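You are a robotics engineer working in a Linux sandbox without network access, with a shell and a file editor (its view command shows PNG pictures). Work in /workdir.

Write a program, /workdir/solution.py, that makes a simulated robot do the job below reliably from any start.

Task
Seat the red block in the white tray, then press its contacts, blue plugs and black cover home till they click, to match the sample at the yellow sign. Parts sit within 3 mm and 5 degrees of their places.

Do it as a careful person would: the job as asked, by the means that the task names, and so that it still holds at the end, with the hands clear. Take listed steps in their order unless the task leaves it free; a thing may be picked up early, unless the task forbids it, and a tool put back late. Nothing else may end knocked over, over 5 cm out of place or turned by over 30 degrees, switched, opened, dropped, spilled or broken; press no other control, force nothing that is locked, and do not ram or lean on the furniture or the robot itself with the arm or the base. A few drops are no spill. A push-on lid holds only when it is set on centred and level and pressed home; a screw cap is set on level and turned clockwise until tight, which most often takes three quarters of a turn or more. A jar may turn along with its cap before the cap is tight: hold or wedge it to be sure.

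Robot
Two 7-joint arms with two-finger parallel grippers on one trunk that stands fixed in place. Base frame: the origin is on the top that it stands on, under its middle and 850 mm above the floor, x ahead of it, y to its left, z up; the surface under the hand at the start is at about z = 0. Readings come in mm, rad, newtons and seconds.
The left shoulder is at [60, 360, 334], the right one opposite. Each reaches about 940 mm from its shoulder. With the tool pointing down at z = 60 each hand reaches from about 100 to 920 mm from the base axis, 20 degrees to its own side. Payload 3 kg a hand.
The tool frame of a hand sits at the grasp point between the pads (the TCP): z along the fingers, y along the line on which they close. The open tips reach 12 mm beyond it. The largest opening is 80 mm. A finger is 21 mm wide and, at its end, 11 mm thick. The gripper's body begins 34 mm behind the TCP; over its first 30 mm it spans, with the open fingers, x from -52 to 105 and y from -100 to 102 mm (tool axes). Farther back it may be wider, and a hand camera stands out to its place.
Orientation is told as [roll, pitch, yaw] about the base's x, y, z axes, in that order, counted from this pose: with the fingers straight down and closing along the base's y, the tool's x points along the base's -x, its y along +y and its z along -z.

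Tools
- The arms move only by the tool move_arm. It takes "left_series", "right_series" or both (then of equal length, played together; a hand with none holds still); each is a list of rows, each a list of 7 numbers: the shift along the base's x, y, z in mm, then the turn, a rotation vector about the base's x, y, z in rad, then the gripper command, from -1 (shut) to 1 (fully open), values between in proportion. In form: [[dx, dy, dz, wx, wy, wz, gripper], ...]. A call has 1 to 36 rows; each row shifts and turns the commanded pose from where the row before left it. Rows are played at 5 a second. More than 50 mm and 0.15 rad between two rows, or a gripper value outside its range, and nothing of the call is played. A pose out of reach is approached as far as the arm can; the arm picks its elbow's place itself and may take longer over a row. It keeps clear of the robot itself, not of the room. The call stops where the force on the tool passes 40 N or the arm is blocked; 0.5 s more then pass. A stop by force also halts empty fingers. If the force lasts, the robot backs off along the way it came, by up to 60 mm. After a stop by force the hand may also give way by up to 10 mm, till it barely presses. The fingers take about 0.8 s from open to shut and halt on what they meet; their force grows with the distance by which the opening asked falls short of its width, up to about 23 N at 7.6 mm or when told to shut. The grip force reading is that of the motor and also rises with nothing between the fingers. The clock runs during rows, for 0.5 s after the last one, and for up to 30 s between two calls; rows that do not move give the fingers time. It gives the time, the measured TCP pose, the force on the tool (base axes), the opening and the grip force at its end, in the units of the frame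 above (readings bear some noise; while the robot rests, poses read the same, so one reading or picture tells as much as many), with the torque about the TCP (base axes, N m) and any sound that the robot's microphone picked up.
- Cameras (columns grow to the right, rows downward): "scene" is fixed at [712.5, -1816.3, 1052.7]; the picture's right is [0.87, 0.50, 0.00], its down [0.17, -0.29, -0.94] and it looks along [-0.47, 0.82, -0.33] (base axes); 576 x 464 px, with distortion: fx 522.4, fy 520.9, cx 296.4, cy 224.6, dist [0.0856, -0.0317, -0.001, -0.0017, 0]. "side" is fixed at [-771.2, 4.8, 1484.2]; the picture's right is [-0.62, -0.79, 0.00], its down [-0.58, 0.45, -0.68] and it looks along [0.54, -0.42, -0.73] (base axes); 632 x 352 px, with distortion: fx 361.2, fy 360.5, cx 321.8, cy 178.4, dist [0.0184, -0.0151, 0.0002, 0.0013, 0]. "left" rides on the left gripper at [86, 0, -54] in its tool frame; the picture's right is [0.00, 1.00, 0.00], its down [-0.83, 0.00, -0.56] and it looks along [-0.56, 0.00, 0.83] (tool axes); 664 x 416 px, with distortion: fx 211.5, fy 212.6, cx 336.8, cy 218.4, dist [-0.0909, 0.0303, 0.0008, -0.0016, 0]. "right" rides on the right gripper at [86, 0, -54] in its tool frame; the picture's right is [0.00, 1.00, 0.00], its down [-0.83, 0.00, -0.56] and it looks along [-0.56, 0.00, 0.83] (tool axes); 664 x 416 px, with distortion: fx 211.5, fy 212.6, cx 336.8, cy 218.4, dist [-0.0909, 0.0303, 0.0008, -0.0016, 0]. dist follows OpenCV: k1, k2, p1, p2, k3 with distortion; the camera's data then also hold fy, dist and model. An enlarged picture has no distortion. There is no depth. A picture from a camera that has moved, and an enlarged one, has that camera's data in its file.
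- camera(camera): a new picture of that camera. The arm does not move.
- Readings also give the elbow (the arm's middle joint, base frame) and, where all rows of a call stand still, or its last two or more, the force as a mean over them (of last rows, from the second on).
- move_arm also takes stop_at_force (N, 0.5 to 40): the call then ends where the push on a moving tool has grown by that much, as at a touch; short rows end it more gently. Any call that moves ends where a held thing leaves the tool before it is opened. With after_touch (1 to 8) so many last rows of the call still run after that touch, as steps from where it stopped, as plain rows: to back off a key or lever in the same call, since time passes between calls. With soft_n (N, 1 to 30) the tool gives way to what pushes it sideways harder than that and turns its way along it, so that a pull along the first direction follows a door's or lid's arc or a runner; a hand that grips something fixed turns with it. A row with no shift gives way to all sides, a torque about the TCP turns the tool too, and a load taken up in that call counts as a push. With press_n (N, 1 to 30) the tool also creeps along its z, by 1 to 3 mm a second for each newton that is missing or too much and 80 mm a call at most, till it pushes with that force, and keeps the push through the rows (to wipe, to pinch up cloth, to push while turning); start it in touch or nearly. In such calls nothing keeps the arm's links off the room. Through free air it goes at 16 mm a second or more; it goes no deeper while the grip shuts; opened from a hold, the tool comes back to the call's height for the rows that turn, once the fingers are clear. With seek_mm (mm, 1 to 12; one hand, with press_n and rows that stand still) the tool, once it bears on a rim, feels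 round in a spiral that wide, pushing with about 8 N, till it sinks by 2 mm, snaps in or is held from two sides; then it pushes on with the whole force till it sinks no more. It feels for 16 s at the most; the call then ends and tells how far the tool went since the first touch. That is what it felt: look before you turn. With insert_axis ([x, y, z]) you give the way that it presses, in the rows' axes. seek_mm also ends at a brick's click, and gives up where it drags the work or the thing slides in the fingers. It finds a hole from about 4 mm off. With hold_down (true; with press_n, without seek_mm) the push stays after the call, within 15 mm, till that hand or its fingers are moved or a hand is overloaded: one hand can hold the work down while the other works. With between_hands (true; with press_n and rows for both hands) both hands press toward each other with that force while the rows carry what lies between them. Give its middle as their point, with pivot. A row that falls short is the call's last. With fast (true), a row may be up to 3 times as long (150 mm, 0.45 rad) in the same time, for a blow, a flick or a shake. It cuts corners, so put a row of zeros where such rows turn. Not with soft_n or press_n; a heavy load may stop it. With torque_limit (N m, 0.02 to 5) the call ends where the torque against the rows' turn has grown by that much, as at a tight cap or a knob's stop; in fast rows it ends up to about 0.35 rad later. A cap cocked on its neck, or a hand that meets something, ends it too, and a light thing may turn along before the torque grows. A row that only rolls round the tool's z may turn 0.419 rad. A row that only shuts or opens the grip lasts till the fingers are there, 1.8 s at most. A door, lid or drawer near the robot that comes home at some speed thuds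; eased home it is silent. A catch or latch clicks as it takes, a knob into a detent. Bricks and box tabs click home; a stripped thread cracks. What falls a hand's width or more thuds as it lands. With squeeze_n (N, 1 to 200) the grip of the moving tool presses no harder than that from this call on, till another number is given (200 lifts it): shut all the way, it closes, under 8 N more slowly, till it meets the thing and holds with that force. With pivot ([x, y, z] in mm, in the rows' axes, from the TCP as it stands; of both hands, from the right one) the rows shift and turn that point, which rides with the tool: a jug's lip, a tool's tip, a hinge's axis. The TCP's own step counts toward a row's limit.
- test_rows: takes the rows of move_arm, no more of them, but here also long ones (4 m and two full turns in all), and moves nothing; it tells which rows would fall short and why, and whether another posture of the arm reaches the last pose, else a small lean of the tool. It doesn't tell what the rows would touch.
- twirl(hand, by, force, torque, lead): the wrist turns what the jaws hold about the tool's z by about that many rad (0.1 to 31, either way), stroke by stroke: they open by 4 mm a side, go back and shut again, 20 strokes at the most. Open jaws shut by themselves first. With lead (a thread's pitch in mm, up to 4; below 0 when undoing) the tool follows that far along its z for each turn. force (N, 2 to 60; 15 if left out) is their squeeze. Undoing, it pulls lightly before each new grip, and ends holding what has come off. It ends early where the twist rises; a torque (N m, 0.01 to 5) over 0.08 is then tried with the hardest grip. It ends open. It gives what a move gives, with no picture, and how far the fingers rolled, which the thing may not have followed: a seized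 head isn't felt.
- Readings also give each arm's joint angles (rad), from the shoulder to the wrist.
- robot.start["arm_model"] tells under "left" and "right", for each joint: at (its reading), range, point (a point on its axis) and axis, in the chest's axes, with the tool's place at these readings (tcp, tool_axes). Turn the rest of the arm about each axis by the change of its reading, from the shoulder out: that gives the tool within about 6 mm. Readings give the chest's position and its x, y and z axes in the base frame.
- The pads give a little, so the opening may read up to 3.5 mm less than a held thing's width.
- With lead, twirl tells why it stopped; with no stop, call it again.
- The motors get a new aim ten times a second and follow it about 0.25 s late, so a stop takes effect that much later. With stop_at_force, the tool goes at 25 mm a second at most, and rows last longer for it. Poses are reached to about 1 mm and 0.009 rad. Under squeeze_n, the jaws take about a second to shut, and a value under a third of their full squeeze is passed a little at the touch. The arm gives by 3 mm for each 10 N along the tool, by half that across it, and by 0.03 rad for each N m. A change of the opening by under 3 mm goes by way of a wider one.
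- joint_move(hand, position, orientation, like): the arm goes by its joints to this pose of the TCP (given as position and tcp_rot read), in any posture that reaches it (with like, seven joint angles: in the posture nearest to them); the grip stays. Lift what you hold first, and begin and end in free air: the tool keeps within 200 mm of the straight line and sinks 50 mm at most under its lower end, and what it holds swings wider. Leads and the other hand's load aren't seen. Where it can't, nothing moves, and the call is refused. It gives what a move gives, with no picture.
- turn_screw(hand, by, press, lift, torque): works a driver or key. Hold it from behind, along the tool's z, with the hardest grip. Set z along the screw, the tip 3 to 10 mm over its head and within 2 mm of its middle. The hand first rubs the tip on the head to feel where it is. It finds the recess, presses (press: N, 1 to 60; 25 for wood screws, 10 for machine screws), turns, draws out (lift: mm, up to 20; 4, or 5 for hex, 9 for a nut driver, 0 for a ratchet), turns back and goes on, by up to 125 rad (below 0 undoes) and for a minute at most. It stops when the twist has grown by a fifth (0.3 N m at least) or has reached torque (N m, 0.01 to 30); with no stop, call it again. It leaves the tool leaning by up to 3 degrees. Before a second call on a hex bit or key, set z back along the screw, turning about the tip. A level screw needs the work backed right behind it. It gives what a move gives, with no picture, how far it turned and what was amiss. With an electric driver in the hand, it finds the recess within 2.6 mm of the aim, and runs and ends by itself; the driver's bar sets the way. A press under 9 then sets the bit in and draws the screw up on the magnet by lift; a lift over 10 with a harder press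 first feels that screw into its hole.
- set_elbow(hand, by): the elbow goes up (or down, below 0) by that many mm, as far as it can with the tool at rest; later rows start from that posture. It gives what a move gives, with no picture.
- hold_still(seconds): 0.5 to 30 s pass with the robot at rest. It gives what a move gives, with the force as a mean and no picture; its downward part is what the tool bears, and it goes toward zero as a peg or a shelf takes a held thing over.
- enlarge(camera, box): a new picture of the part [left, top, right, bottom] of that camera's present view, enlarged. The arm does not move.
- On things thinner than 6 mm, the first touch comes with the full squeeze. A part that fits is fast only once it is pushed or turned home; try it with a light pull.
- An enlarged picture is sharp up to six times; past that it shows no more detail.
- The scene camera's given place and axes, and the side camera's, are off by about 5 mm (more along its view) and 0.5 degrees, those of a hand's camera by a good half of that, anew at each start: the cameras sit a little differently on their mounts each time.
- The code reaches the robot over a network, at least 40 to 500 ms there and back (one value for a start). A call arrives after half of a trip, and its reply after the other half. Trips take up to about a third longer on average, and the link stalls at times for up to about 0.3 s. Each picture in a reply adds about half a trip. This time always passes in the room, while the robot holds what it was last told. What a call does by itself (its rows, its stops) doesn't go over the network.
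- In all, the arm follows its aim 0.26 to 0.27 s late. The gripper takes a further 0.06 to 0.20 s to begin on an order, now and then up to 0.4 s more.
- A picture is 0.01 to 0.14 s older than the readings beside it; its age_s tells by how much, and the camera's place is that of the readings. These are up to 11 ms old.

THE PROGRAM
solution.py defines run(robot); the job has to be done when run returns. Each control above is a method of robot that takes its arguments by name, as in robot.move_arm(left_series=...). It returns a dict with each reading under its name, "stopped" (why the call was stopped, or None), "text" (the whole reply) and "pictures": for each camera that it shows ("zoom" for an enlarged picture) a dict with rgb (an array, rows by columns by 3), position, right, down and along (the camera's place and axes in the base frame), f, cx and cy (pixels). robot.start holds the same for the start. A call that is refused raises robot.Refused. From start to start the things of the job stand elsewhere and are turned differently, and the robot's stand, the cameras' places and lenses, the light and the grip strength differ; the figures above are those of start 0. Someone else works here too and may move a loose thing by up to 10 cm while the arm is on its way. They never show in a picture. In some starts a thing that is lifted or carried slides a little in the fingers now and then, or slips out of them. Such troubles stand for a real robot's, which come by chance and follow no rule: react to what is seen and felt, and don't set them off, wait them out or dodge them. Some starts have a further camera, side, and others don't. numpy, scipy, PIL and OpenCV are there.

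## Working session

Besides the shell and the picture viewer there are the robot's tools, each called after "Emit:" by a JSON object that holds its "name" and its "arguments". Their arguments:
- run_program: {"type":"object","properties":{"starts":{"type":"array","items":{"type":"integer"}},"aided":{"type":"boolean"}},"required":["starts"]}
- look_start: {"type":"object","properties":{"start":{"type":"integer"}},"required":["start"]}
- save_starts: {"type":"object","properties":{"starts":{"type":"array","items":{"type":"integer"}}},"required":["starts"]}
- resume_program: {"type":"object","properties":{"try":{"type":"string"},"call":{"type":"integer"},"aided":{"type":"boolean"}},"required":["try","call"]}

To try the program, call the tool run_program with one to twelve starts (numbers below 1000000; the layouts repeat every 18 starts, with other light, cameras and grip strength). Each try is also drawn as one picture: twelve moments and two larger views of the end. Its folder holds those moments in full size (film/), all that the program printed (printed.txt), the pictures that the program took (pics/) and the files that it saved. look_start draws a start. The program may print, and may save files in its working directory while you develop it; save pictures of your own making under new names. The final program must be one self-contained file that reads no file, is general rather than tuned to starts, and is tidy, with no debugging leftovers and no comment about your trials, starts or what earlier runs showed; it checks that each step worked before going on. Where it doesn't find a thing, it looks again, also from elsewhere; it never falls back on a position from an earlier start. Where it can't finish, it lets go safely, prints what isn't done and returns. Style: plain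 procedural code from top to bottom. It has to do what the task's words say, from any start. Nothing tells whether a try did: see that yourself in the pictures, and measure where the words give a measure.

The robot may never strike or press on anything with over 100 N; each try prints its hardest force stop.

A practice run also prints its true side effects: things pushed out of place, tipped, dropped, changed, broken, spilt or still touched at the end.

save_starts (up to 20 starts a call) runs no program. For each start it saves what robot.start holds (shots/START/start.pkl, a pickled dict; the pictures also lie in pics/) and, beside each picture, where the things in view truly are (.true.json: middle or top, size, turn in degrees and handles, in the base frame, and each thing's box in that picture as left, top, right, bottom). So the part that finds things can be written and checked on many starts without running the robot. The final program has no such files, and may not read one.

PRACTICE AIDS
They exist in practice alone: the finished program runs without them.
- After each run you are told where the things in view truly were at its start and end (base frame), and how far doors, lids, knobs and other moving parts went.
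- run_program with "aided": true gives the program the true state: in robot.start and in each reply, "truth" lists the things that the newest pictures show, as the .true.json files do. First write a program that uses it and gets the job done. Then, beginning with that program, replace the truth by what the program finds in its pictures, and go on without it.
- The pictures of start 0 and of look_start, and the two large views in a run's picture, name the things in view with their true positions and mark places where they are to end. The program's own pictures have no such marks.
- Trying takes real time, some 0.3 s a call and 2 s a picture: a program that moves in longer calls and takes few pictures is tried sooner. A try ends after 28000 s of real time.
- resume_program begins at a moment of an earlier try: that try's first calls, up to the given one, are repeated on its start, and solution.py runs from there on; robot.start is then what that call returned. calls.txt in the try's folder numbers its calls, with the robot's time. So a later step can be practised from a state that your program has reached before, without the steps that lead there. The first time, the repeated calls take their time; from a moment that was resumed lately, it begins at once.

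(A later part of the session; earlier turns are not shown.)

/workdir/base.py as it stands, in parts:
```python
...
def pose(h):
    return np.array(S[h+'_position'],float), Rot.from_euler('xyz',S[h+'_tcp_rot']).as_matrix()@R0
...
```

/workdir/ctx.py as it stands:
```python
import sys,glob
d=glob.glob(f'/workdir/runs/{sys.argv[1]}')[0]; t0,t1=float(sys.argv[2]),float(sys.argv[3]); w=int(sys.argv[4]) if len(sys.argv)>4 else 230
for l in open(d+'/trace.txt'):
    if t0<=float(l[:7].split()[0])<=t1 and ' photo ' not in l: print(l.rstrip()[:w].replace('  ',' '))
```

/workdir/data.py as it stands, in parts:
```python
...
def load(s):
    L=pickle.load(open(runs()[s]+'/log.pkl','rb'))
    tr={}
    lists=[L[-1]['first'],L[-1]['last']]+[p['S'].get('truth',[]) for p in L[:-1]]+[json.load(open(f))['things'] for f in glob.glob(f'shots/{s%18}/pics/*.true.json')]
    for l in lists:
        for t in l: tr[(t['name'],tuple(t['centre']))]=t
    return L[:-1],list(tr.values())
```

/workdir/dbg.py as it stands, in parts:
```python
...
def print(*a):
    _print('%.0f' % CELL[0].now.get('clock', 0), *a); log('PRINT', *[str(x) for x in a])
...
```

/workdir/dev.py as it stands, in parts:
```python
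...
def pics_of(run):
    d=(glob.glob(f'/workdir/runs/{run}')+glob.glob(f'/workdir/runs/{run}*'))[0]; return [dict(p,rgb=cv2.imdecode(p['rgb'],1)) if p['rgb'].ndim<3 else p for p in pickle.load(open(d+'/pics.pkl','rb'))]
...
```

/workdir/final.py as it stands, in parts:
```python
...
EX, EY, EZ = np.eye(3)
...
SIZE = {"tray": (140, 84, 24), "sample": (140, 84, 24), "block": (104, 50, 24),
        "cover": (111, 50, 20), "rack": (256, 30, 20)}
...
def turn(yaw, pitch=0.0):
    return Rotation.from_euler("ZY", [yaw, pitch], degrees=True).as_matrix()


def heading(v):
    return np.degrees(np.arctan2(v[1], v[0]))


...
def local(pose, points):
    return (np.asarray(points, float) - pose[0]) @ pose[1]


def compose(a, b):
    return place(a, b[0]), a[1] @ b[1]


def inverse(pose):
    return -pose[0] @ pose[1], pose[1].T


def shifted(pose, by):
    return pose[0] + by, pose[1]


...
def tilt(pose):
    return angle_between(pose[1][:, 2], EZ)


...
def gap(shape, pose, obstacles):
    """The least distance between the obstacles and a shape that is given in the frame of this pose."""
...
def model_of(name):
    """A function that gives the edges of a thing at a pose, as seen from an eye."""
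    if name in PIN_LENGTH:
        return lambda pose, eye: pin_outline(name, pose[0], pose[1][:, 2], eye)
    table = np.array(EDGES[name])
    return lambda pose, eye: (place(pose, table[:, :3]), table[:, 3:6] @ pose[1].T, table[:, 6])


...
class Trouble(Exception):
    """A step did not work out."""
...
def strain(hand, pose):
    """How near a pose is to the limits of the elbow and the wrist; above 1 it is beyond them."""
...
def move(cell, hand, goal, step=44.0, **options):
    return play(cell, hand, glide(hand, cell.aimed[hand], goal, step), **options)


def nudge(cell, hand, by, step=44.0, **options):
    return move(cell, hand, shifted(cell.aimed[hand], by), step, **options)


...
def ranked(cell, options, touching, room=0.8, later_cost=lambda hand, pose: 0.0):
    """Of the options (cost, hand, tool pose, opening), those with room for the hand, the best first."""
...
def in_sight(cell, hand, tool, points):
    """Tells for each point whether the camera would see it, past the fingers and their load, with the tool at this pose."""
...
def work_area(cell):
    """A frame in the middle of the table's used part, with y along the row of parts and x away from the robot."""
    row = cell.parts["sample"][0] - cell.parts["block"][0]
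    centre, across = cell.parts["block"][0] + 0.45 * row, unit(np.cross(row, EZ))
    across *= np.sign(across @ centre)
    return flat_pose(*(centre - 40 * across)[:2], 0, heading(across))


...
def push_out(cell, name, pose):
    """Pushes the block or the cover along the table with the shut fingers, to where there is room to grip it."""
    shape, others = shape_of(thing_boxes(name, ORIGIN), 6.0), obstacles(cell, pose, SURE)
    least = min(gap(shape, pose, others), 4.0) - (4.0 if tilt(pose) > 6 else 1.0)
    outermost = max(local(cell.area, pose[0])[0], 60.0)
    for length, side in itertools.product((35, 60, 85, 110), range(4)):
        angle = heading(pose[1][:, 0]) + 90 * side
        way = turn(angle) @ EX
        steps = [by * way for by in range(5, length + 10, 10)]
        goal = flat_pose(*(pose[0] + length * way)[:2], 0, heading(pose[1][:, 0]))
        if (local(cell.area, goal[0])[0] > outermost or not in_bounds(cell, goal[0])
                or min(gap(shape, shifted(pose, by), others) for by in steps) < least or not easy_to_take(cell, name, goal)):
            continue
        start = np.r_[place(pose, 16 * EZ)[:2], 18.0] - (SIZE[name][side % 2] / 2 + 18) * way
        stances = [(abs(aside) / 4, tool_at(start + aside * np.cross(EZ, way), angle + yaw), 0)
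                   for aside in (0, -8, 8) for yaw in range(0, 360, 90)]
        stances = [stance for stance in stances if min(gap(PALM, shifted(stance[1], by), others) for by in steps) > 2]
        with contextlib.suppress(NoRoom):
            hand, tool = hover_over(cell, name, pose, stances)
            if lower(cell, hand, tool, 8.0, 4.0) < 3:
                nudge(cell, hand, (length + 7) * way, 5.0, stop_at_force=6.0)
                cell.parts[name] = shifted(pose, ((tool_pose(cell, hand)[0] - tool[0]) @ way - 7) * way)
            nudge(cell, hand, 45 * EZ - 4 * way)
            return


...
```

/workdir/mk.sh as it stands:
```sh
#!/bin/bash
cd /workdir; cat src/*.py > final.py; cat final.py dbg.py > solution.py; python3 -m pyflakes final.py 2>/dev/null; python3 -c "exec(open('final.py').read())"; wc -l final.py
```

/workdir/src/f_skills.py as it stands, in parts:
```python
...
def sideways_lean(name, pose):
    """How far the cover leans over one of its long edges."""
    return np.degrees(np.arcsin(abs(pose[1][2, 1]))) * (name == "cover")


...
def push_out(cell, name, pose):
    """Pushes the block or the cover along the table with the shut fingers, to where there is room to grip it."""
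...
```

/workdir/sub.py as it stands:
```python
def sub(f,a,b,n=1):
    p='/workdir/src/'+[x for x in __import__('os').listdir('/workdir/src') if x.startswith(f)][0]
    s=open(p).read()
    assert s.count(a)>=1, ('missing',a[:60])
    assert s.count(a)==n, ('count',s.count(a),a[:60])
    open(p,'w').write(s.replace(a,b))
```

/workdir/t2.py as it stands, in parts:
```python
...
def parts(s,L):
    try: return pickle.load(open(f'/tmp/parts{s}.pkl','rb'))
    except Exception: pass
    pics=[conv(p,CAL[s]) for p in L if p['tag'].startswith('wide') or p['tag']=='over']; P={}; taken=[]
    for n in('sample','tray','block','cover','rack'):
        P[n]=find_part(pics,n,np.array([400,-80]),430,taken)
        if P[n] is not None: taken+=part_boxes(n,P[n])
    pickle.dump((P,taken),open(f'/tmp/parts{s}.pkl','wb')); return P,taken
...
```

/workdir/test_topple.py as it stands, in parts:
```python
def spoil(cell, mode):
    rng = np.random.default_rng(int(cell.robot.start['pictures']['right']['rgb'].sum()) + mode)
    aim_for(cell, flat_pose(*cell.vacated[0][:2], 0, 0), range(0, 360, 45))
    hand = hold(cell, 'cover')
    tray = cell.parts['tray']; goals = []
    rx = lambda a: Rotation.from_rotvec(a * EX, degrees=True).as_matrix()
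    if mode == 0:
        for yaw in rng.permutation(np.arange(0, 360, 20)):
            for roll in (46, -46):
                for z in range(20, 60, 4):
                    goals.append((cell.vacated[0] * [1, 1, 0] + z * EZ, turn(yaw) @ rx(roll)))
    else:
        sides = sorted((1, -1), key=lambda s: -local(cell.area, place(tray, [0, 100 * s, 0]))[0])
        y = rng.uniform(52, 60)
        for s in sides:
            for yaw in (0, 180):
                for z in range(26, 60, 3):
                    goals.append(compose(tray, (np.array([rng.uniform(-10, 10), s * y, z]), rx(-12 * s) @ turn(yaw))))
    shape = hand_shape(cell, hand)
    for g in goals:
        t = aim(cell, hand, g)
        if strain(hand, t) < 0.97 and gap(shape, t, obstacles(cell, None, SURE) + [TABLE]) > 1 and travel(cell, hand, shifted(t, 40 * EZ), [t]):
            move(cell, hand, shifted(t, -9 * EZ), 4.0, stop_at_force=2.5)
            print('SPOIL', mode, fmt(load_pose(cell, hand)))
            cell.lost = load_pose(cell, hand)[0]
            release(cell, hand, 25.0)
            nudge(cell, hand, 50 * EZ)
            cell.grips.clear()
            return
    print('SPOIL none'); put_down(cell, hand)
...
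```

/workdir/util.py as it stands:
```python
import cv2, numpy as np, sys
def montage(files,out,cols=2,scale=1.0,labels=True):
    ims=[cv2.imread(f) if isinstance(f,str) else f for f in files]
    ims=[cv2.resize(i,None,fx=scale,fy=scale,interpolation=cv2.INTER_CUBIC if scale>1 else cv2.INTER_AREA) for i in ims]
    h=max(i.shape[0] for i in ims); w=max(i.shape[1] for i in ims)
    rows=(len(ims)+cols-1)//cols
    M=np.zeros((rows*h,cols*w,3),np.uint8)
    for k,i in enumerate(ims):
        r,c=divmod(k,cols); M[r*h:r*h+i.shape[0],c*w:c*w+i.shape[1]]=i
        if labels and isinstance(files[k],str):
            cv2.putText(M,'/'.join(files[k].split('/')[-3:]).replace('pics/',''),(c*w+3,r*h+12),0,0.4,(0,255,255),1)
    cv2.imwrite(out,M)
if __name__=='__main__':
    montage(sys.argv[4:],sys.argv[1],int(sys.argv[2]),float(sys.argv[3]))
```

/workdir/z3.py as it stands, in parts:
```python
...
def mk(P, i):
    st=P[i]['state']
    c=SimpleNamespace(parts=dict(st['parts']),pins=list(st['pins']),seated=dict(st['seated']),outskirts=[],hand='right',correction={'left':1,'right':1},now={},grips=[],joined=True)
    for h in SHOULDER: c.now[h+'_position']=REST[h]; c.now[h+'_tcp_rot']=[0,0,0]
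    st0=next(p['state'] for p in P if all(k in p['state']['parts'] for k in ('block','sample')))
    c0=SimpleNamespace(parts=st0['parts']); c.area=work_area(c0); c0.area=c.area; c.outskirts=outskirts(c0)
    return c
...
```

```bash
cd /workdir && python3 ctx.py 047_start8111 160 440 200 | grep -E 'best_part|propped|grasp|lower|PRINT| 6\.0 <|closed'
```

```text
 160.9 PRINT SPOIL 1 <477.9 94.2 22.4|116.3 0.0 12.1>
 170.8 propped [pic23,pic24,pic25] cover <476.4 94.0 4.4|116.7 -0.4 25.1> 0.86
 204.3 best_part [pic26,pic27] cover <476.4 93.9 4.8|116.6 0.1 25.3> 0.92
 219.9 grasp cover <476.4 93.9 4.8|116.6 0.1 25.3> [right,<449.6 162.7 18.0|26.6 0.0 0.0>] 0
 222.4 lower 7.30
 224.2 PRINT cover: there was no room to take it
 228.2 best_part [pic28,pic29] cover <476.1 93.8 5.2|116.7 0.0 25.6> 0.94
 244.8 grasp cover <476.1 93.8 5.2|116.7 0.0 25.6> [right,<449.2 162.5 18.0|26.7 0.0 0.0>] 0
 247.2 lower 7.60
 248.2 PRINT cover: there was no room to take it
 251.7 best_part [pic30,pic31] cover <476.1 93.2 5.2|116.8 0.0 26.2> 0.94
 277.4 grasp cover <476.1 93.2 5.2|116.8 0.0 26.2> [left,<449.2 162.0 18.0|26.8 0.0 0.0>] 0
 279.6 lower 9.00
 280.6 PRINT cover: there was no room to take it
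 284.6 best_part [pic32,pic33] cover <479.5 93.4 5.0|116.6 0.1 23.1> 0.84
 307.5 grasp cover <479.5 93.4 5.0|116.6 0.1 23.1> [left,<452.2 162.0 18.0|26.6 0.0 0.0>] 0
 310.0 lower 6.70
 311.0 PRINT cover: there was no room to take it
 314.4 best_part [pic34,pic35] cover <480.2 93.4 4.4|116.6 -0.2 22.7> 0.91
 334.9 grasp cover <480.2 93.4 4.4|116.6 -0.2 22.7> [left,<452.9 161.8 18.0|26.6 0.0 0.0>] 0
 337.2 lower 6.20
 338.2 PRINT cover: there was no room to take it
 342.1 best_part [pic36,pic37] cover <480.7 93.2 4.7|116.3 0.1 22.3> 0.91
 372.1  play l 9 6.0 <455.0 161.9 61.2|-153.7 -0.3 0.1> err [ 1.5 0.1 -0.8] F [ 0.3 0.1 -0.6] w 0.10 e53 [232. 333. 609.]
 372.1 grasp cover <480.7 93.2 4.7|116.3 0.1 22.3> [left,<453.5 161.8 18.0|-153.7 0.0 0.0>] 0
 374.5 lower 6.10
 375.5 PRINT cover: there was no room to take it
 379.9 best_part [pic38,pic39] cover <480.9 92.9 4.2|116.0 -0.2 22.4> 0.72
 408.7  play l 10 6.0 <453.7 162.1 61.8|-63.9 -0.2 0.1> err [-0.5 0.6 -0.2] F [ 0.6 -0.5 0.7] w 0.10 e42 [229. 322. 611.]
 408.7 grasp cover <480.9 92.9 4.2|116.0 -0.2 22.4> [left,<454.2 161.5 18.0|-64.0 0.0 0.0>] 0
 411.0 lower 0.60
 414.4  play l 14 6.0 <482.8 101.9 18.5|-63.9 -0.2 0.1> err [-0.6 0.9 0.3] F [0.6 0.3 0. ] w 0.10 e56 [277. 293. 570.]
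 415.4 PRINT cover: there was no room to take it
 419.9 best_part [pic40,pic41] cover <512.0 39.9 -1.1|115.7 2.6 13.2> 0.41
 434.2 grasp cover <512.0 39.9 -1.1|115.7 2.6 13.2> [left,<529.8 12.9 21.4|-64.6 -1.3 -6.6>] 68
 439.1 closed <32.0 -0.0 21.6|180.0 1.2 -0.0> 49.90
```

```bash
cd /workdir && python3 - <<'E'
from sub import sub
sub('f', '''    least = min(gap(shape, pose, others), 4.0) - (4.0 if tilt(pose) > 6 else 1.0)
    outermost = max(local(cell.area, pose[0])[0], 60.0)
''', '''    slack, run_up = (4.0, 16.0) if tilt(pose) > 6 else (1.0, 7.0)
    least, outermost = min(gap(shape, pose, others), 4.0) - slack, max(local(cell.area, pose[0])[0], 60.0)
''')
sub('f', "steps = [by * way for by in range(5, length + 10, 10)]", "steps = [by * way for by in np.arange(5, length + run_up + 3, 10)]")
sub('f', "(SIZE[name][side % 2] / 2 + 18) * way", "(SIZE[name][side % 2] / 2 + 11 + run_up) * way")
sub('f', "nudge(cell, hand, (length + 7) * way, 5.0, stop_at_force=6.0)", "nudge(cell, hand, (length + run_up) * way, 5.0, stop_at_force=6.0)")
sub('f', "@ way - 7) * way)", "@ way - run_up) * way)")
s=open('test_topple.py').read()
s=s.replace("move(cell, hand, shifted(t, -9 * EZ), 4.0, stop_at_force=2.5)","move(cell, hand, t, 8.0, stop_at_force=4.0)")
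s+='''
_survey = survey
def survey(cell):
    if cell.joined and cell.vacated and SP and cell.searches > 0: raise Trouble('RIG: gone')
    _survey(cell)
SP = []
_spoil = spoil
def spoil(cell, mode):
    _spoil(cell, mode); SP.append(1)
_sp = search_patch
def search_patch(cell, spot):
    if SP and cell.searches > 0: raise Trouble('RIG: gone')
    _sp(cell, spot)
'''
open('test_topple.py','w').write(s)
E
./mk.sh; grep -n -A26 '^def push_out' final.py; timeout 500 python3 z3.py; cat final.py dbg.py test_topple.py > solution.py
```

```text
1796 final.py
1298:def push_out(cell, name, pose):
1299-    """Pushes the block or the cover along the table with the shut fingers, to where there is room to grip it."""
1300-    shape, others = shape_of(thing_boxes(name, ORIGIN), 6.0), obstacles(cell, pose, SURE)
1301-    slack, run_up = (4.0, 16.0) if tilt(pose) > 6 else (1.0, 7.0)
1302-    least, outermost = min(gap(shape, pose, others), 4.0) - slack, max(local(cell.area, pose[0])[0], 60.0)
1303-    for length, side in itertools.product((35, 60, 85, 110), range(4)):
1304-        angle = heading(pose[1][:, 0]) + 90 * side
1305-        way = turn(angle) @ EX
1306-        steps = [by * way for by in np.arange(5, length + run_up + 3, 10)]
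1307-        goal = flat_pose(*(pose[0] + length * way)[:2], 0, heading(pose[1][:, 0]))
1308-        if (local(cell.area, goal[0])[0] > outermost or not in_bounds(cell, goal[0])
1309-                or min(gap(shape, shifted(pose, by), others) for by in steps) < least or not easy_to_take(cell, name, goal)):
1310-            continue
1311-        start = np.r_[place(pose, 16 * EZ)[:2], 18.0] - (SIZE[name][side % 2] / 2 + 11 + run_up) * way
1312-        stances = [(abs(aside) / 4, tool_at(start + aside * np.cross(EZ, way), angle + yaw), 0)
1313-                   for aside in (0, -8, 8) for yaw in range(0, 360, 90)]
1314-        stances = [stance for stance in stances if min(gap(PALM, shifted(stance[1], by), others) for by in steps) > 2]
1315-        with contextlib.suppress(NoRoom):
1316-            hand, tool = hover_over(cell, name, pose, stances)
1317-            if lower(cell, hand, tool, 8.0, 4.0) < 3:
1318-                nudge(cell, hand, (length + run_up) * way, 5.0, stop_at_force=6.0)
1319-                cell.parts[name] = shifted(pose, ((tool_pose(cell, hand)[0] - tool[0]) @ way - run_up) * way)
1320-            nudge(cell, hand, 45 * EZ - 4 * way)
1321-            return
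1322-
1323-
1324-def tip_back(cell, name, pose):
046_start8111 34.3854182187927
  stance right in tray [-91.84  51.17  18.72] cover in tray [-9.51 56.76  7.17]
  2 s
046_start8100 26.332872152659416
  stance right in tray [73.63 60.19 18.59] cover in tray [-8.89 53.21  5.46]
  2 s
046_start8102 25.068366706919672
  stance right in tray [-76.6   60.03  18.69] cover in tray [ 5.97 54.58  5.  ]
  3 s
046_start8109 26.53698968622598
  stance right in tray [-73.71 -60.61  18.51] cover in tray [  8.77 -53.38   5.16]
  3 s
```

Emit:
{"name": "run_program", "arguments": {"starts": [8100,8101,8102,8107,8109,8111], "aided": true}}

```text
start 8100: the program ran to its end; ended at 306 s after 156 calls; force stops 0; side effects: none; picture: runs/048_start8100/film.png
truly, at the start (base frame, mm): white tray middle [415.0, 71.0, 12.0], turned -27.0 degrees; red block middle [563.0, -60.0, 12.0], turned -141.0 degrees; silver contact middle [505.0, -178.0, 21.0], turned 174.0 degrees; gold contact middle [323.0, -94.0, 21.0], turned 111.0 degrees; silver contact middle [414.0, -81.0, 25.0], turned 135.0 degrees; blue plug middle [254.0, 2.0, 19.0], turned -114.0 degrees; blue plug middle [207.0, 88.0, 19.0], turned 80.0 degrees; silver contact middle [478.0, -161.0, 21.0], turned 143.0 degrees; silver contact middle [401.0, -129.0, 21.0], turned 100.0 degrees; gold contact middle [254.0, 98.0, 21.0], turned -19.0 degrees; black cover middle [306.0, 226.0, 10.0], turned -55.0 degrees; hopper lid middle [539.0, -470.0, 140.0], turned to -0.0 degrees (shut 0.0, open 112.0); contact rack middle [357.0, -25.0, 10.0], turned 135.0 degrees
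truly, at the end (base frame, mm): white tray middle [415.0, 71.0, 12.0], turned -27.0 degrees; red block middle [415.0, 71.0, 27.0], turned -27.0 degrees; silver contact middle [505.0, -178.0, 21.0], turned 174.0 degrees; gold contact middle [323.0, -94.0, 21.0], turned 111.0 degrees; silver contact middle [414.0, -81.0, 25.0], turned 135.0 degrees; blue plug middle [254.0, 2.0, 19.0], turned -114.0 degrees; blue plug middle [207.0, 88.0, 19.0], turned 80.0 degrees; silver contact middle [478.0, -161.0, 21.0], turned 143.0 degrees; silver contact middle [401.0, -129.0, 21.0], turned 100.0 degrees; gold contact middle [254.0, 98.0, 21.0], turned -19.0 degrees; black cover middle [415.0, 71.0, 40.0], turned 154.0 degrees; hopper lid middle [539.0, -470.0, 140.0], turned to -0.0 degrees (shut 0.0, open 112.0); backlight button middle [653.0, -455.0, 34.0], slid to -0.0 (shut 0.0, open 4.0)
truly, parts that move: hopper lid turns from 0 (shut) to 112 (open) degrees: -0 at the start, -0 to -0 on the way, -0 at the end; backlight button slides from 0 (shut) to 4 (open) mm: -0 at the start, -0 to -0 on the way, -0 at the end
162 SPOIL 1 <433.0 124.1 32.0|-26.4 -0.1 -12.0>
236 cover: there was no room to take it
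306 Done.
real 693 cpu 166 pics 40 clicks 1

start 8101: the program ran to its end; ended at 334 s after 155 calls; force stops 0; side effects: none; picture: runs/048_start8101/film.png
truly, at the start (base frame, mm): white tray middle [491.0, -1.0, 12.0], turned 114.0 degrees; red block middle [571.0, -137.0, 12.0], turned -131.0 degrees; silver contact middle [436.0, -154.0, 21.0], turned -136.0 degrees; gold contact middle [388.0, 56.0, 21.0], turned -79.0 degrees; silver contact middle [283.0, -126.0, 21.0], turned 35.0 degrees; blue plug middle [264.0, 0.0, 19.0], turned -1.0 degrees; blue plug middle [218.0, -68.0, 19.0], turned 19.0 degrees; silver contact middle [379.0, -122.0, 21.0], turned 56.0 degrees; silver contact middle [310.0, -26.0, 21.0], turned 38.0 degrees; gold contact middle [331.0, 66.0, 21.0], turned -34.0 degrees; black cover middle [332.0, 140.0, 10.0], turned -135.0 degrees; hopper lid middle [539.0, -470.0, 140.0], turned to -0.0 degrees (shut 0.0, open 112.0); backlight button middle [653.0, -455.0, 34.0], slid to -0.0 (shut 0.0, open 4.0); contact rack middle [357.0, -25.0, 10.0], turned 135.0 degrees
truly, at the end (base frame, mm): white tray middle [491.0, -2.0, 12.0], turned 114.0 degrees; red block middle [490.0, -1.0, 27.0], turned 114.0 degrees; silver contact middle [436.0, -154.0, 21.0], turned -136.0 degrees; gold contact middle [388.0, 56.0, 21.0], turned -79.0 degrees; silver contact middle [283.0, -126.0, 21.0], turned 35.0 degrees; blue plug middle [264.0, 0.0, 19.0], turned -1.0 degrees; blue plug middle [218.0, -68.0, 19.0], turned 19.0 degrees; silver contact middle [379.0, -122.0, 21.0], turned 56.0 degrees; silver contact middle [310.0, -26.0, 21.0], turned 38.0 degrees; gold contact middle [331.0, 66.0, 21.0],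 turned -34.0 degrees; black cover middle [490.0, -1.0, 40.0], turned -66.0 degrees; hopper lid middle [539.0, -470.0, 140.0], turned to -0.0 degrees (shut 0.0, open 112.0); backlight button middle [653.0, -455.0, 34.0], slid to -0.0 (shut 0.0, open 4.0)
truly, parts that move: hopper lid turns from 0 (shut) to 112 (open) degrees: -0 at the start, -0 to -0 on the way, -0 at the end; backlight button slides from 0 (shut) to 4 (open) mm: -0 at the start, -0 to -0 on the way, -0 at the end
179 SPOIL 1 <542.4 13.6 31.4|114.4 -0.1 12.0>
255 cover: there was no room to take it
334 Done.
real 676 cpu 163 pics 40 clicks 1

start 8102: the program ran to its end; ended at 215 s after 97 calls; force stops 0; side effects: none; picture: runs/048_start8102/film.png
truly, at the start (base frame, mm): white tray middle [450.0, 45.0, 12.0], turned -54.0 degrees; red block middle [592.0, -177.0, 12.0], turned -95.0 degrees; silver contact middle [528.0, -90.0, 21.0], turned -160.0 degrees; gold contact middle [356.0, -89.0, 21.0], turned 135.0 degrees; silver contact middle [364.0, 23.0, 21.0], turned 28.0 degrees; blue plug middle [211.0, -24.0, 19.0], turned -158.0 degrees; blue plug middle [183.0, 77.0, 19.0], turned -86.0 degrees; silver contact middle [447.0, -168.0, 21.0], turned -50.0 degrees; silver contact middle [407.0, -145.0, 21.0], turned -12.0 degrees; gold contact middle [277.0, -85.0, 21.0], turned 133.0 degrees; black cover middle [336.0, 127.0, 10.0], turned -133.0 degrees; hopper lid middle [539.0, -470.0, 140.0], turned to -0.0 degrees (shut 0.0, open 112.0); backlight button middle [653.0, -455.0, 34.0], slid to -0.0 (shut 0.0, open 4.0); contact rack middle [357.0, -25.0, 10.0], turned 135.0 degrees
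truly, at the end (base frame, mm): white tray middle [450.0, 45.0, 12.0], turned -54.0 degrees; red block middle [450.0, 45.0, 27.0], turned -54.0 degrees; silver contact middle [528.0, -90.0, 21.0], turned -160.0 degrees; gold contact middle [356.0, -89.0, 21.0], turned 135.0 degrees; silver contact middle [364.0, 23.0, 21.0], turned 28.0 degrees; blue plug middle [211.0, -24.0, 19.0], turned -158.0 degrees; blue plug middle [183.0, 77.0, 19.0], turned -86.0 degrees; silver contact middle [447.0, -168.0, 21.0], turned -50.0 degrees; silver contact middle [407.0, -145.0, 21.0], turned -12.0 degrees; gold contact middle [277.0, -85.0, 21.0], turned 133.0 degrees; black cover middle [504.0, 84.0, 16.0], turned 126.0 degrees; hopper lid middle [539.0, -470.0, 140.0], turned to -0.0 degrees (shut 0.0, open 112.0); backlight button middle [653.0, -455.0, 34.0], slid to -0.0 (shut 0.0, open 4.0)
truly, parts that move: hopper lid turns from 0 (shut) to 112 (open) degrees: -0 at the start, -0 to -0 on the way, -0 at the end; backlight button slides from 0 (shut) to 4 (open) mm: -0 at the start, -0 to -0 on the way, -0 at the end
170 SPOIL 1 <495.0 77.9 31.2|-54.7 -0.1 -12.0>
180 cover: RIG: gone
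180 cover: RIG: gone
180 cover: RIG: gone
180 cover: RIG: gone
180 cover: RIG: gone
180 cover: RIG: gone
180 cover: RIG: gone
180 cover: RIG: gone
180 cover: RIG: gone
180 cover: it was not found
180 cover: it was not found
180 cover: it was not found
214 Not done: cover
real 509 cpu 123 pics 26 clicks 0

start 8107: the program ran to its end; ended at 501 s after 191 calls; force stops 0; side effects: none; picture: runs/048_start8107/film.png
truly, at the start (base frame, mm): white tray middle [524.0, -23.0, 12.0], turned 122.0 degrees; red block middle [635.0, -147.0, 12.0], turned 13.0 degrees; silver contact middle [459.0, -191.0, 21.0], turned -90.0 degrees; gold contact middle [441.0, -60.0, 21.0], turned -73.0 degrees; silver contact middle [483.0, -95.0, 21.0], turned 18.0 degrees; blue plug middle [232.0, 10.0, 19.0], turned 96.0 degrees; blue plug middle [378.0, 50.0, 19.0], turned -143.0 degrees; silver contact middle [406.0, -139.0, 21.0], turned 75.0 degrees; silver contact middle [284.0, -91.0, 21.0], turned -110.0 degrees; gold contact middle [328.0, -57.0, 21.0], turned 160.0 degrees; black cover middle [355.0, 130.0, 10.0], turned 75.0 degrees; hopper lid middle [574.0, -505.0, 140.0], turned to -0.0 degrees (shut 0.0, open 112.0); backlight button middle [688.0, -490.0, 34.0], slid to -0.0 (shut 0.0, open 4.0); contact rack middle [392.0, -60.0, 10.0], turned 135.0 degrees; straight pin middle [486.0, -607.0, 110.0], turned 21.0 degrees; straight pin middle [458.0, -607.0, 110.0], turned 73.0 degrees
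truly, at the end (base frame, mm): white tray middle [524.0, -23.0, 12.0], turned 122.0 degrees; red block middle [524.0, -22.0, 27.0], turned 122.0 degrees; silver contact middle [459.0, -191.0, 21.0], turned -90.0 degrees; gold contact middle [441.0, -60.0, 21.0], turned -73.0 degrees; silver contact middle [483.0, -95.0, 21.0], turned 18.0 degrees; blue plug middle [232.0, 10.0, 19.0], turned 96.0 degrees; blue plug middle [378.0, 50.0, 19.0], turned -143.0 degrees; silver contact middle [406.0, -139.0, 21.0], turned 75.0 degrees; silver contact middle [284.0, -91.0, 21.0], turned -110.0 degrees; gold contact middle [328.0, -57.0, 21.0], turned 160.0 degrees; black cover middle [524.0, -22.0, 40.0], turned 121.0 degrees; hopper lid middle [574.0, -505.0, 140.0], turned to -0.0 degrees (shut 0.0, open 112.0); backlight button middle [688.0, -490.0, 34.0], slid to -0.0 (shut 0.0, open 4.0)
truly, parts that move: hopper lid turns from 0 (shut) to 112 (open) degrees: -0 at the start, -0 to -0 on the way, -0 at the end; backlight button slides from 0 (shut) to 4 (open) mm: -0 at the start, -0 to -0 on the way, -0 at the end
172 SPOIL 1 <569.6 4.6 32.3|122.5 0.1 12.1>
217 cover: there was no room to take it
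240 cover: there was no room to take it
264 cover: there was no room to take it
288 cover: there was no room to take it
315 cover: there was no room to take it
339 cover: there was no room to take it
390 cover: there was no room to take it
501 Done.
real 955 cpu 330 pics 52 clicks 1

start 8109: the program ran to its end; ended at 348 s after 158 calls; force stops 0; side effects: none; picture: runs/048_start8109/film.png
truly, at the start (base frame, mm): white tray middle [469.0, 75.0, 12.0], turned 146.0 degrees; red block middle [571.0, -37.0, 12.0], turned -136.0 degrees; silver contact middle [408.0, -139.0, 21.0], turned -84.0 degrees; gold contact middle [382.0, -67.0, 21.0], turned 33.0 degrees; silver contact middle [452.0, -119.0, 21.0], turned 159.0 degrees; blue plug middle [257.0, 38.0, 19.0], turned 78.0 degrees; blue plug middle [275.0, 69.0, 19.0], turned -30.0 degrees; silver contact middle [406.0, -93.0, 21.0], turned 111.0 degrees; silver contact middle [330.0, -94.0, 21.0], turned 50.0 degrees; gold contact middle [347.0, 123.0, 21.0], turned -62.0 degrees; black cover middle [383.0, 217.0, 10.0], turned -46.0 degrees; hopper lid middle [574.0, -434.0, 140.0], turned to -0.0 degrees (shut 0.0, open 112.0); contact rack middle [392.0, 11.0, 10.0], turned 135.0 degrees; straight pin middle [459.0, -557.0, 110.0], turned 158.0 degrees; straight pin middle [458.0, -565.0, 110.0], turned 179.0 degrees
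truly, at the end (base frame, mm): white tray middle [468.0, 75.0, 12.0], turned 146.0 degrees; red block middle [469.0, 75.0, 27.0], turned 146.0 degrees; silver contact middle [408.0, -139.0, 21.0], turned -84.0 degrees; gold contact middle [382.0, -67.0, 21.0], turned 33.0 degrees; silver contact middle [452.0, -119.0, 21.0], turned 159.0 degrees; blue plug middle [257.0, 38.0, 19.0], turned 78.0 degrees; blue plug middle [275.0, 69.0, 19.0], turned -30.0 degrees; silver contact middle [406.0, -93.0, 21.0], turned 111.0 degrees; silver contact middle [330.0, -94.0, 21.0], turned 50.0 degrees; gold contact middle [347.0, 123.0, 21.0], turned -62.0 degrees; black cover middle [469.0, 75.0, 40.0], turned -34.0 degrees; hopper lid middle [574.0, -434.0, 140.0], turned to -0.0 degrees (shut 0.0, open 112.0)
truly, parts that move: hopper lid turns from 0 (shut) to 112 (open) degrees: -0 at the start, -0 to -0 on the way, -0 at the end
185 SPOIL 1 <498.9 121.7 32.2|145.6 0.1 11.9>
265 cover: there was no room to take it
348 Done.
real 715 cpu 165 pics 41 clicks 1

start 8111: the program ran to its end; ended at 202 s after 97 calls; force stops 0; side effects: cb cover on the floor; picture: runs/048_start8111/film.png
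truly, at the start (base frame, mm): white tray middle [432.0, 63.0, 12.0], turned -64.0 degrees; red block middle [575.0, -137.0, 12.0], turned -102.0 degrees; silver contact middle [507.0, -75.0, 21.0], turned -33.0 degrees; gold contact middle [262.0, 12.0, 21.0], turned -150.0 degrees; silver contact middle [310.0, -60.0, 21.0], turned -79.0 degrees; blue plug middle [339.0, 40.0, 19.0], turned -127.0 degrees; blue plug middle [299.0, 198.0, 19.0], turned 34.0 degrees; silver contact middle [391.0, -59.0, 25.0], turned 135.0 degrees; silver contact middle [532.0, -5.0, 21.0], turned -55.0 degrees; gold contact middle [243.0, -103.0, 21.0], turned -80.0 degrees; black cover middle [345.0, 148.0, 10.0], turned -136.0 degrees; hopper lid middle [539.0, -470.0, 140.0], turned to -0.0 degrees (shut 0.0, open 112.0); contact rack middle [357.0, -25.0, 10.0], turned 135.0 degrees; backlight button middle [653.0, -455.0, 34.0], slid to -0.0 (shut 0.0, open 4.0)
truly, at the end (base frame, mm): white tray middle [432.0, 63.0, 12.0], turned -64.0 degrees; red block middle [432.0, 63.0, 27.0], turned -64.0 degrees; silver contact middle [507.0, -75.0, 21.0], turned -33.0 degrees; gold contact middle [262.0, 12.0, 21.0], turned -150.0 degrees; silver contact middle [310.0, -60.0, 21.0], turned -79.0 degrees; blue plug middle [339.0, 40.0, 19.0], turned -127.0 degrees; blue plug middle [299.0, 198.0, 19.0], turned 34.0 degrees; silver contact middle [391.0, -59.0, 25.0], turned 135.0 degrees; silver contact middle [532.0, -5.0, 21.0], turned -55.0 degrees; gold contact middle [243.0, -103.0, 21.0], turned -80.0 degrees; black cover middle [643.0, 159.0, -840.0], turned -65.0 degrees; hopper lid middle [539.0, -470.0, 140.0], turned to -0.0 degrees (shut 0.0, open 112.0); backlight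 button middle [653.0, -455.0, 34.0], slid to -0.0 (shut 0.0, open 4.0)
truly, parts that move: hopper lid turns from 0 (shut) to 112 (open) degrees: -0 at the start, -0 to -0 on the way, -0 at the end; backlight button slides from 0 (shut) to 4 (open) mm: -0 at the start, -0 to -0 on the way, -0 at the end
159 SPOIL 1 <482.8 95.6 24.8|115.7 -0.1 11.9>
168 cover: RIG: gone
168 cover: RIG: gone
168 cover: RIG: gone
168 cover: RIG: gone
168 cover: RIG: gone
168 cover: RIG: gone
168 cover: RIG: gone
168 cover: RIG: gone
168 cover: RIG: gone
168 cover: it was not found
168 cover: it was not found
168 cover: it was not found
202 Not done: cover
real 469 cpu 119 pics 26 clicks 0
```

```bash
cd /workdir; python3 ctx.py 048_start8111 157 170 200 | grep -v -E 'noway|find_pins|RIG|==' | head; echo; python3 ctx.py 048_start8102 168 181 200 | grep -v -E 'noway|find_pins|RIG|==' | head -12; echo; python3 ctx.py 048_start8107 172 460 200 | grep -E 'best_part|propped|find_part|grasp|lower|PRINT| 6\.0 <|closed|push_out'; python3 dev.py 048_start8102 23 24 25
```

```text
 157.2  play r 8 6.0 <481.1 107.8 89.0|115.7 -0.1 11.9> err [-0.3 0.7 0.1] F [0. 0.8 0.4] w 49.70 e-77 [ 290. -220. 519.]
 159.4  play r 6 4.0 <482.0 107.7 46.0|115.7 -0.1 11.9> err [ 0.6 0.6 -2.9] F [ 0.8 0.3 -1.3] w 49.70 e-83 [ 304. -213. 495.]
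 159.4 PRINT SPOIL 1 <482.8 95.6 24.8|115.7 -0.1 11.9>
 160.6  play r 1 <482.0 107.7 46.1|115.7 -0.1 11.9> err [ 0.4 0.3 -1.7] F [-0.4 0.4 -0.3] w 74.60 e-83 [ 304. -213. 495.]
 161.6  play r 2 <481.0 108.7 96.2|115.7 -0.1 11.9> err [-0.8 1.2 -0.9] F [ 0.1 0.2 -0.2] w 74.60 e-83 [ 291. -227. 521.] ['heard: thud']
 165.0  play r 13 <427.3 227.3 213.7|48.7 18.2 -0.2> err [2.4 0.6 1.6] F [-0.7 0.3 -0.2] w 74.60 e-34 [ 240. -136. 493.]
 166.9  play r 4 <496.5 97.4 230.8|48.8 5.1 0.0> err [0.6 1. 2. ] F [ 0.1 -0.3 1.2] w 74.60 e-28 [ 218. -235. 590.]
 168.4  play r 3 <576.8 49.3 222.5|49.1 9.5 0.2> err [ 0.8 -2.9 0.1] F [0.6 0.7 0.1] w 74.60 e-28 [ 259. -239. 561.]
 168.4 find_part [pic23,pic24,pic25] cover None None
 168.4 propped [pic23,pic24,pic25] cover None None

 169.6  play r 5 4.0 <511.0 61.0 46.7|-54.8 0.3 -12.0> err [-0.4 -0.2 0.1] F [ 0.8 -0.6 -0.4] w 49.70 e-12 [ 264. -185. 515.]
 169.6 PRINT SPOIL 1 <495.0 77.9 31.2|-54.7 -0.1 -12.0>
 170.9  play r 1 <510.9 61.0 46.7|-54.9 0.3 -12.0> err [-0.3 -0.1 0. ] F [0. 1. 0.3] w 74.60 e-12 [ 264. -185. 515.]
 172.0  play r 2 <510.9 60.8 96.5|-54.8 0.3 -12.0> err [-0.2 -0.3 -0.2] F [ 0.3 -0.3 -0.4] w 74.60 e-15 [ 256. -198. 541.]
 176.3  play r 17 <442.8 211.4 211.0|46.5 18.1 -0.1> err [ 0.8 0.1 -1. ] F [-0.5 -0.8 -0.3] w 74.60 e-47 [ 255. -153. 492.]
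 178.4  play r 4 <507.9 77.9 229.0|46.6 4.9 0.3> err [-0. -0.4 0.2] F [ 0.1 -0.2 -0.9] w 74.60 e-41 [ 230. -252. 593.]
 180.2  play r 3 <586.3 31.1 222.2|46.8 9.5 0.2> err [ 0.  0. -0.1] F [ 0.1 -0.8 -0.3] w 74.60 e-39 [ 269. -253. 564.]
 180.2 find_part [pic23,pic24,pic25] cover None None
 180.2 propped [pic23,pic24,pic25] cover None None
 180.2 PRINT cover: it was not found
 180.2 PRINT cover: it was not found
 180.2 PRINT cover: it was not found

 172.0 PRINT SPOIL 1 <569.6 4.6 32.3|122.5 0.1 12.1>
 182.7 find_part [pic23,pic24,pic25] cover <576.9 3.7 -1.2|124.8 -0.0 0.0> 0.45
 182.7 propped [pic23,pic24,pic25] cover <570.7 0.7 4.5|122.1 0.1 26.7> 0.87
 217.3 best_part [pic26,pic27] cover <570.7 0.9 4.6|122.1 0.2 26.5> 0.93
 217.3 == push_out cover <570.7 0.9 4.6|122.1 0.2 26.5> real 500 cpu 135
 217.3 PRINT cover: there was no room to take it
 239.8 best_part [pic28,pic29] cover <570.8 0.9 4.6|122.1 0.2 26.6> 0.91
 239.8 == push_out cover <570.8 0.9 4.6|122.1 0.2 26.6> real 559 cpu 158
 239.8 PRINT cover: there was no room to take it
 264.5 best_part [pic30,pic31] cover <570.5 0.9 4.8|122.1 0.1 26.7> 0.91
 264.5 == push_out cover <570.5 0.9 4.8|122.1 0.1 26.7> real 602 cpu 176
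 264.5 PRINT cover: there was no room to take it
 288.5 best_part [pic32,pic33] cover <570.7 0.7 5.1|122.0 0.3 26.7> 0.91
 288.5 == push_out cover <570.7 0.7 5.1|122.0 0.3 26.7> real 648 cpu 198
 288.5 PRINT cover: there was no room to take it
 315.4 best_part [pic34,pic35] cover <570.7 1.1 4.5|122.1 0.1 26.5> 0.92
 315.4 == push_out cover <570.7 1.1 4.5|122.1 0.1 26.5> real 690 cpu 217
 315.4 PRINT cover: there was no room to take it
 338.8 best_part [pic36,pic37] cover <570.7 0.5 5.0|121.9 0.4 26.7> 0.89
 338.8 == push_out cover <570.7 0.5 5.0|121.9 0.4 26.7> real 725 cpu 236
 338.8 PRINT cover: there was no room to take it
 361.7 best_part [pic38,pic39] cover <570.7 0.8 4.9|122.0 0.2 26.7> 0.89
 361.7 == push_out cover <570.7 0.8 4.9|122.0 0.2 26.7> real 757 cpu 253
 382.4  play r 9 6.0 <532.9 74.0 61.7|122.2 -0.1 -0.2> err [-0.2 -0.7 -0.3] F [-0.6 0.  0.1] w 0.00 e-96 [ 315. -256. 512.]
 382.4 grasp cover <570.7 0.8 4.9|122.0 0.2 26.7> [right,<533.1 74.7 18.0|122.0 0.0 0.0>] 0
 385.3 lower 2.10
 389.2  play r 16 6.0 <573.8 9.4 20.3|121.7 -0.1 -0.2> err [ 0.8 -0.9 0.2] F [-0.3 -0.2 -0.6] w 0.00 e-95 [ 334. -280. 493.]
 390.4 PRINT cover: there was no room to take it
 395.3 best_part [pic40,pic41] cover None None
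 403.4 find_part [pic42,pic43,pic44] cover <614.7 -45.2 -0.3|122.8 0.0 0.0> 0.48
 403.4 propped [pic42,pic43,pic44] cover <609.3 -48.4 3.3|122.0 0.4 21.5> 0.85
 437.7 best_part [pic45,pic46] cover <609.2 -47.8 3.5|122.0 0.2 21.4> 0.89
```

View /tmp/m.png

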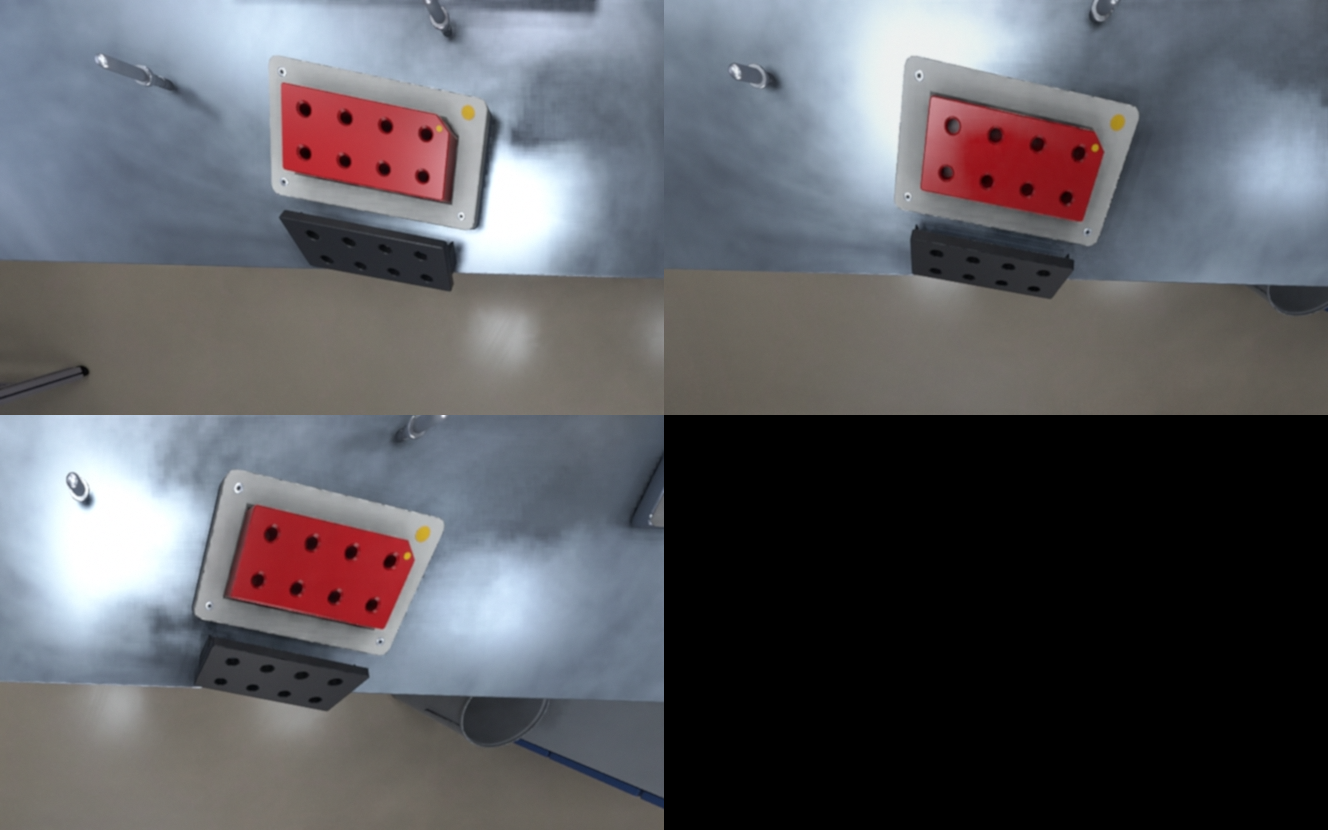

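```bash
cd /workdir && cat > z5.py <<'E'
from dev import *
P=pics_of('048_start8102')
def area_of(P):
    st0=next(p['state'] for p in P if all(k in p['state']['parts'] for k in ('block','sample')))
    return work_area(SimpleNamespace(parts=st0['parts']))
A=area_of(P); p=P[23]; print(p['rgb'].shape)
for uv in ((10,260),(650,277)):
    ray=p['pose'][1]@np.r_[(np.array(uv)-p['centre'])/p['f'],1]; q=p['pose'][0]-ray*p['pose'][0][2]/ray[2]; print('edge',q,local(A,q))
print('area',A[0],heading(A[1][:,0]),'tray',local(A,p['state']['parts']['tray'][0]))
n=np.array([1,1,0])/2**.5
for d in sorted(glob.glob('runs/040_*')+glob.glob('runs/045_*')):
    Q=pickle.load(open(d+'/pics.pkl','rb')); out=[]
    for p in Q:
        st=p['state']
        for h,l in st['load'].items():
            if h==st['hand'] and l['name'] in SIZE:
                pos=compose(p['tool'],l['pose'])[0]; out.append('%s %.0f'%(l['name'][0],(pos-st['parts']['tray'][0])@n))
    rack=Q[-1]['state']['parts'].get('rack')
    print(d[5:],'tray-rack %.0f'%((Q[-1]['state']['parts']['tray'][0]-rack[0])@n) if rack else '',out)
E
timeout 550 python3 z5.py
```

```text
(415, 664, 3)
edge [ 728.32 -117.99    0.  ] [ 180.12 -301.8     0.  ]
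edge [370.44 244.28   0.  ] [197.65 207.14   0.  ]
area [385.25 -41.64   0.  ] 46.623168014900884 tray [107.97  11.9   -0.81]
040_start5004 tray-rack 110 ['b 102', 'b 1', 'c -101', 'c 0']
040_start631 tray-rack 113 ['b -78', 'b 0', 'c -102', 'c -0']
040_start632 tray-rack 115 ['b 101', 'b 1', 'c -101', 'c 1']
040_start633 tray-rack 132 ['b 77', 'b -1', 'c -102', 'c -0']
040_start634 tray-rack 38 ['b 77', 'b -0', 'c 74', 'c -1']
040_start635 tray-rack 138 ['b -77', 'b -0', 'c -102', 'c 0']
040_start636 tray-rack 90 ['b -77', 'b 0', 'c -102', 'c -1']
040_start637 tray-rack 119 ['b -78', 'b 1', 'c 20', 'c 0']
040_start639 tray-rack 100 ['b -103', 'b -2', 'c -102', 'c 0']
040_start641 tray-rack 116 ['b 76', 'b -0', 'c -101', 'c 0']
040_start643 tray-rack 114 ['b -102', 'b 1', 'c -101', 'c -0']
040_start645 tray-rack 124 ['b -102', 'b -1', 'c 102', 'c -0']
045_start8001 tray-rack 100 ['b -101', 'b -1', 'c -102', 'c 0']
045_start8010 tray-rack 108 ['b 101', 'b 0', 'c -101', 'c -0']
045_start8017 tray-rack 120 ['b -102', 'b -1', 'b 0', 'b -0', 'c -101', 'c -1']
045_start8020 tray-rack 125 ['b -28', 'b -1', 'c -29', 'c 1']
045_start8022 tray-rack 121 ['b -78', 'b -0', 'c -101', 'c -0']
045_start8024 tray-rack 123 ['b -78', 'b 0', 'c -101', 'c -2']
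045_start8027 tray-rack 102 ['b 77', 'b 1', 'c 102', 'c 0']
045_start8029 tray-rack 114 ['b -75', 'b -2', 'b 1', 'b -0', 'b 0', 'b 4', 'c -102', 'c 1']
```

```bash
cd /workdir && python3 - <<'E'
from sub import sub
sub('f', '''    """Carries the block or the cover over its seat, measures both, and gives the pose of the seat."""
''', '''    """Carries the block or the cover over its seat, measures both, and gives the pose of the seat.

    To free the view the load is held aside, but not outwards, where the table may end.
    """
''')
sub('f', '''    for _, tool, _ in ranked(cell, options, cell.parts[base], -1.0):
        looks = [shifted(tool, turn(angle) @ [aside, 0, 60]) for aside in (30, 55, 80, 105) for angle in range(0, 360, 30)]
''', '''    asides = [turn(angle) @ [by, 0, 60] for by in (30, 55, 80, 105) for angle in range(0, 360, 30)]
    for _, tool, _ in ranked(cell, options, cell.parts[base], -1.0):
        looks = [shifted(tool, aside) for aside in asides if aside @ cell.area[1][:, 0] < 25]
''')
E
./mk.sh; cat > z6.py <<'E'
exec(open('z3.py').read().split("for run,i")[0])
for run,i in (('044_start8010',-1),('045_start8017',114)):
    P=pics_of(run); c=mk(P,i)
    if 'cover' not in c.parts: c=mk(P,i-1)
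    pose=c.parts['cover']; print(run,sideways_lean('cover',pose),local(c.parts['tray'],pose[0]),heading(pose[1][:,0])-heading(c.parts['tray'][1][:,0]))
    try: push_out(c,'cover',pose); print('  no push')
    except Got: pass
# visibility with and without the outward looks
for d in sorted(glob.glob('runs/040_*')+glob.glob('runs/045_*')):
    Q=pickle.load(open(d+'/pics.pkl','rb')); out=[]
    st0=next(p['state'] for p in Q if all(k in p['state']['parts'] for k in ('block','sample'))); A=work_area(SimpleNamespace(parts=st0['parts']))
    for p in Q:
        st=p['state']; h=st['hand']; l=st['load'].get(h)
        if l and l['name'] in SIZE:
            off=compose(p['tool'],l['pose'])[0]-st['parts']['tray'][0]
            if off@A[1][:,0]>25:
                c=SimpleNamespace(mount={h:compose(inverse(p['tool']),p['given'])},opening={h:0},now={h+'_width':50},load={h:SimpleNamespace(**l)})
                base='tray' if l['name']=='block' else 'block'; outline=model_of(base)(st['parts'][base],None)[0]
                t0=shifted(p['tool'],-off*[1,1,0])
                looks=[shifted(t0,turn(a)@[by,0,0]) for by in (30,55,80,105) for a in range(0,360,30) if turn(a)@[by,0,0]@A[1][:,0]<25]
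                b=min(looks,key=lambda q:-min(.8,in_sight(c,h,q,outline).mean())+.2*strain(h,q)**4+np.linalg.norm(q[0]-t0[0])/1000)
                out.append('%s was %.2f now %.2f strain %.2f out %.0f'%(l['name'],in_sight(c,h,p['tool'],outline).mean(),in_sight(c,h,b,outline).mean(),strain(h,b),(b[0]-t0[0])@A[1][:,0]))
    if out: print(d[5:],out)
E
timeout 550 python3 z6.py
```

```text
1800 final.py
044_start8010 33.04910652814988 [62.54 45.95  5.2 ] 174.50029340723353
  no push
045_start8017 34.19670491295631 [-71.28 -11.23   3.22] -87.11740110755869
  none of 0
  none of 0
  none of 0
  none of 0
  none of 0
  no push
040_start5004 ['block was 0.67 now 0.61 strain 0.38 out -80']
040_start632 ['block was 0.65 now 0.61 strain 0.21 out -77']
040_start633 ['block was 0.66 now 0.58 strain 0.31 out -51']
040_start634 ['block was 0.63 now 0.58 strain 0.68 out 14']
040_start637 ['cover was 0.83 now 0.91 strain 0.23 out -10']
040_start641 ['block was 0.65 now 0.62 strain 0.30 out -99']
040_start645 ['cover was 0.89 now 0.86 strain 0.34 out -104']
045_start8010 ['block was 0.66 now 0.62 strain 0.38 out -80']
045_start8027 ['block was 0.66 now 0.66 strain 0.45 out -74', 'cover was 0.78 now 0.73 strain 0.36 out -97']
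```

```bash
cd /workdir && ./mk.sh && rm -rf src_049 && cp -r src src_049 && awk 'length>127' final.py; python3 -c "print([9000%18],[n%18 for n in (9000,9002,9003,9004,9007,9011,9015,9017,9009,9013)])"
```

```text
1800 final.py
[0] [0, 2, 3, 4, 7, 11, 15, 17, 9, 13]
```

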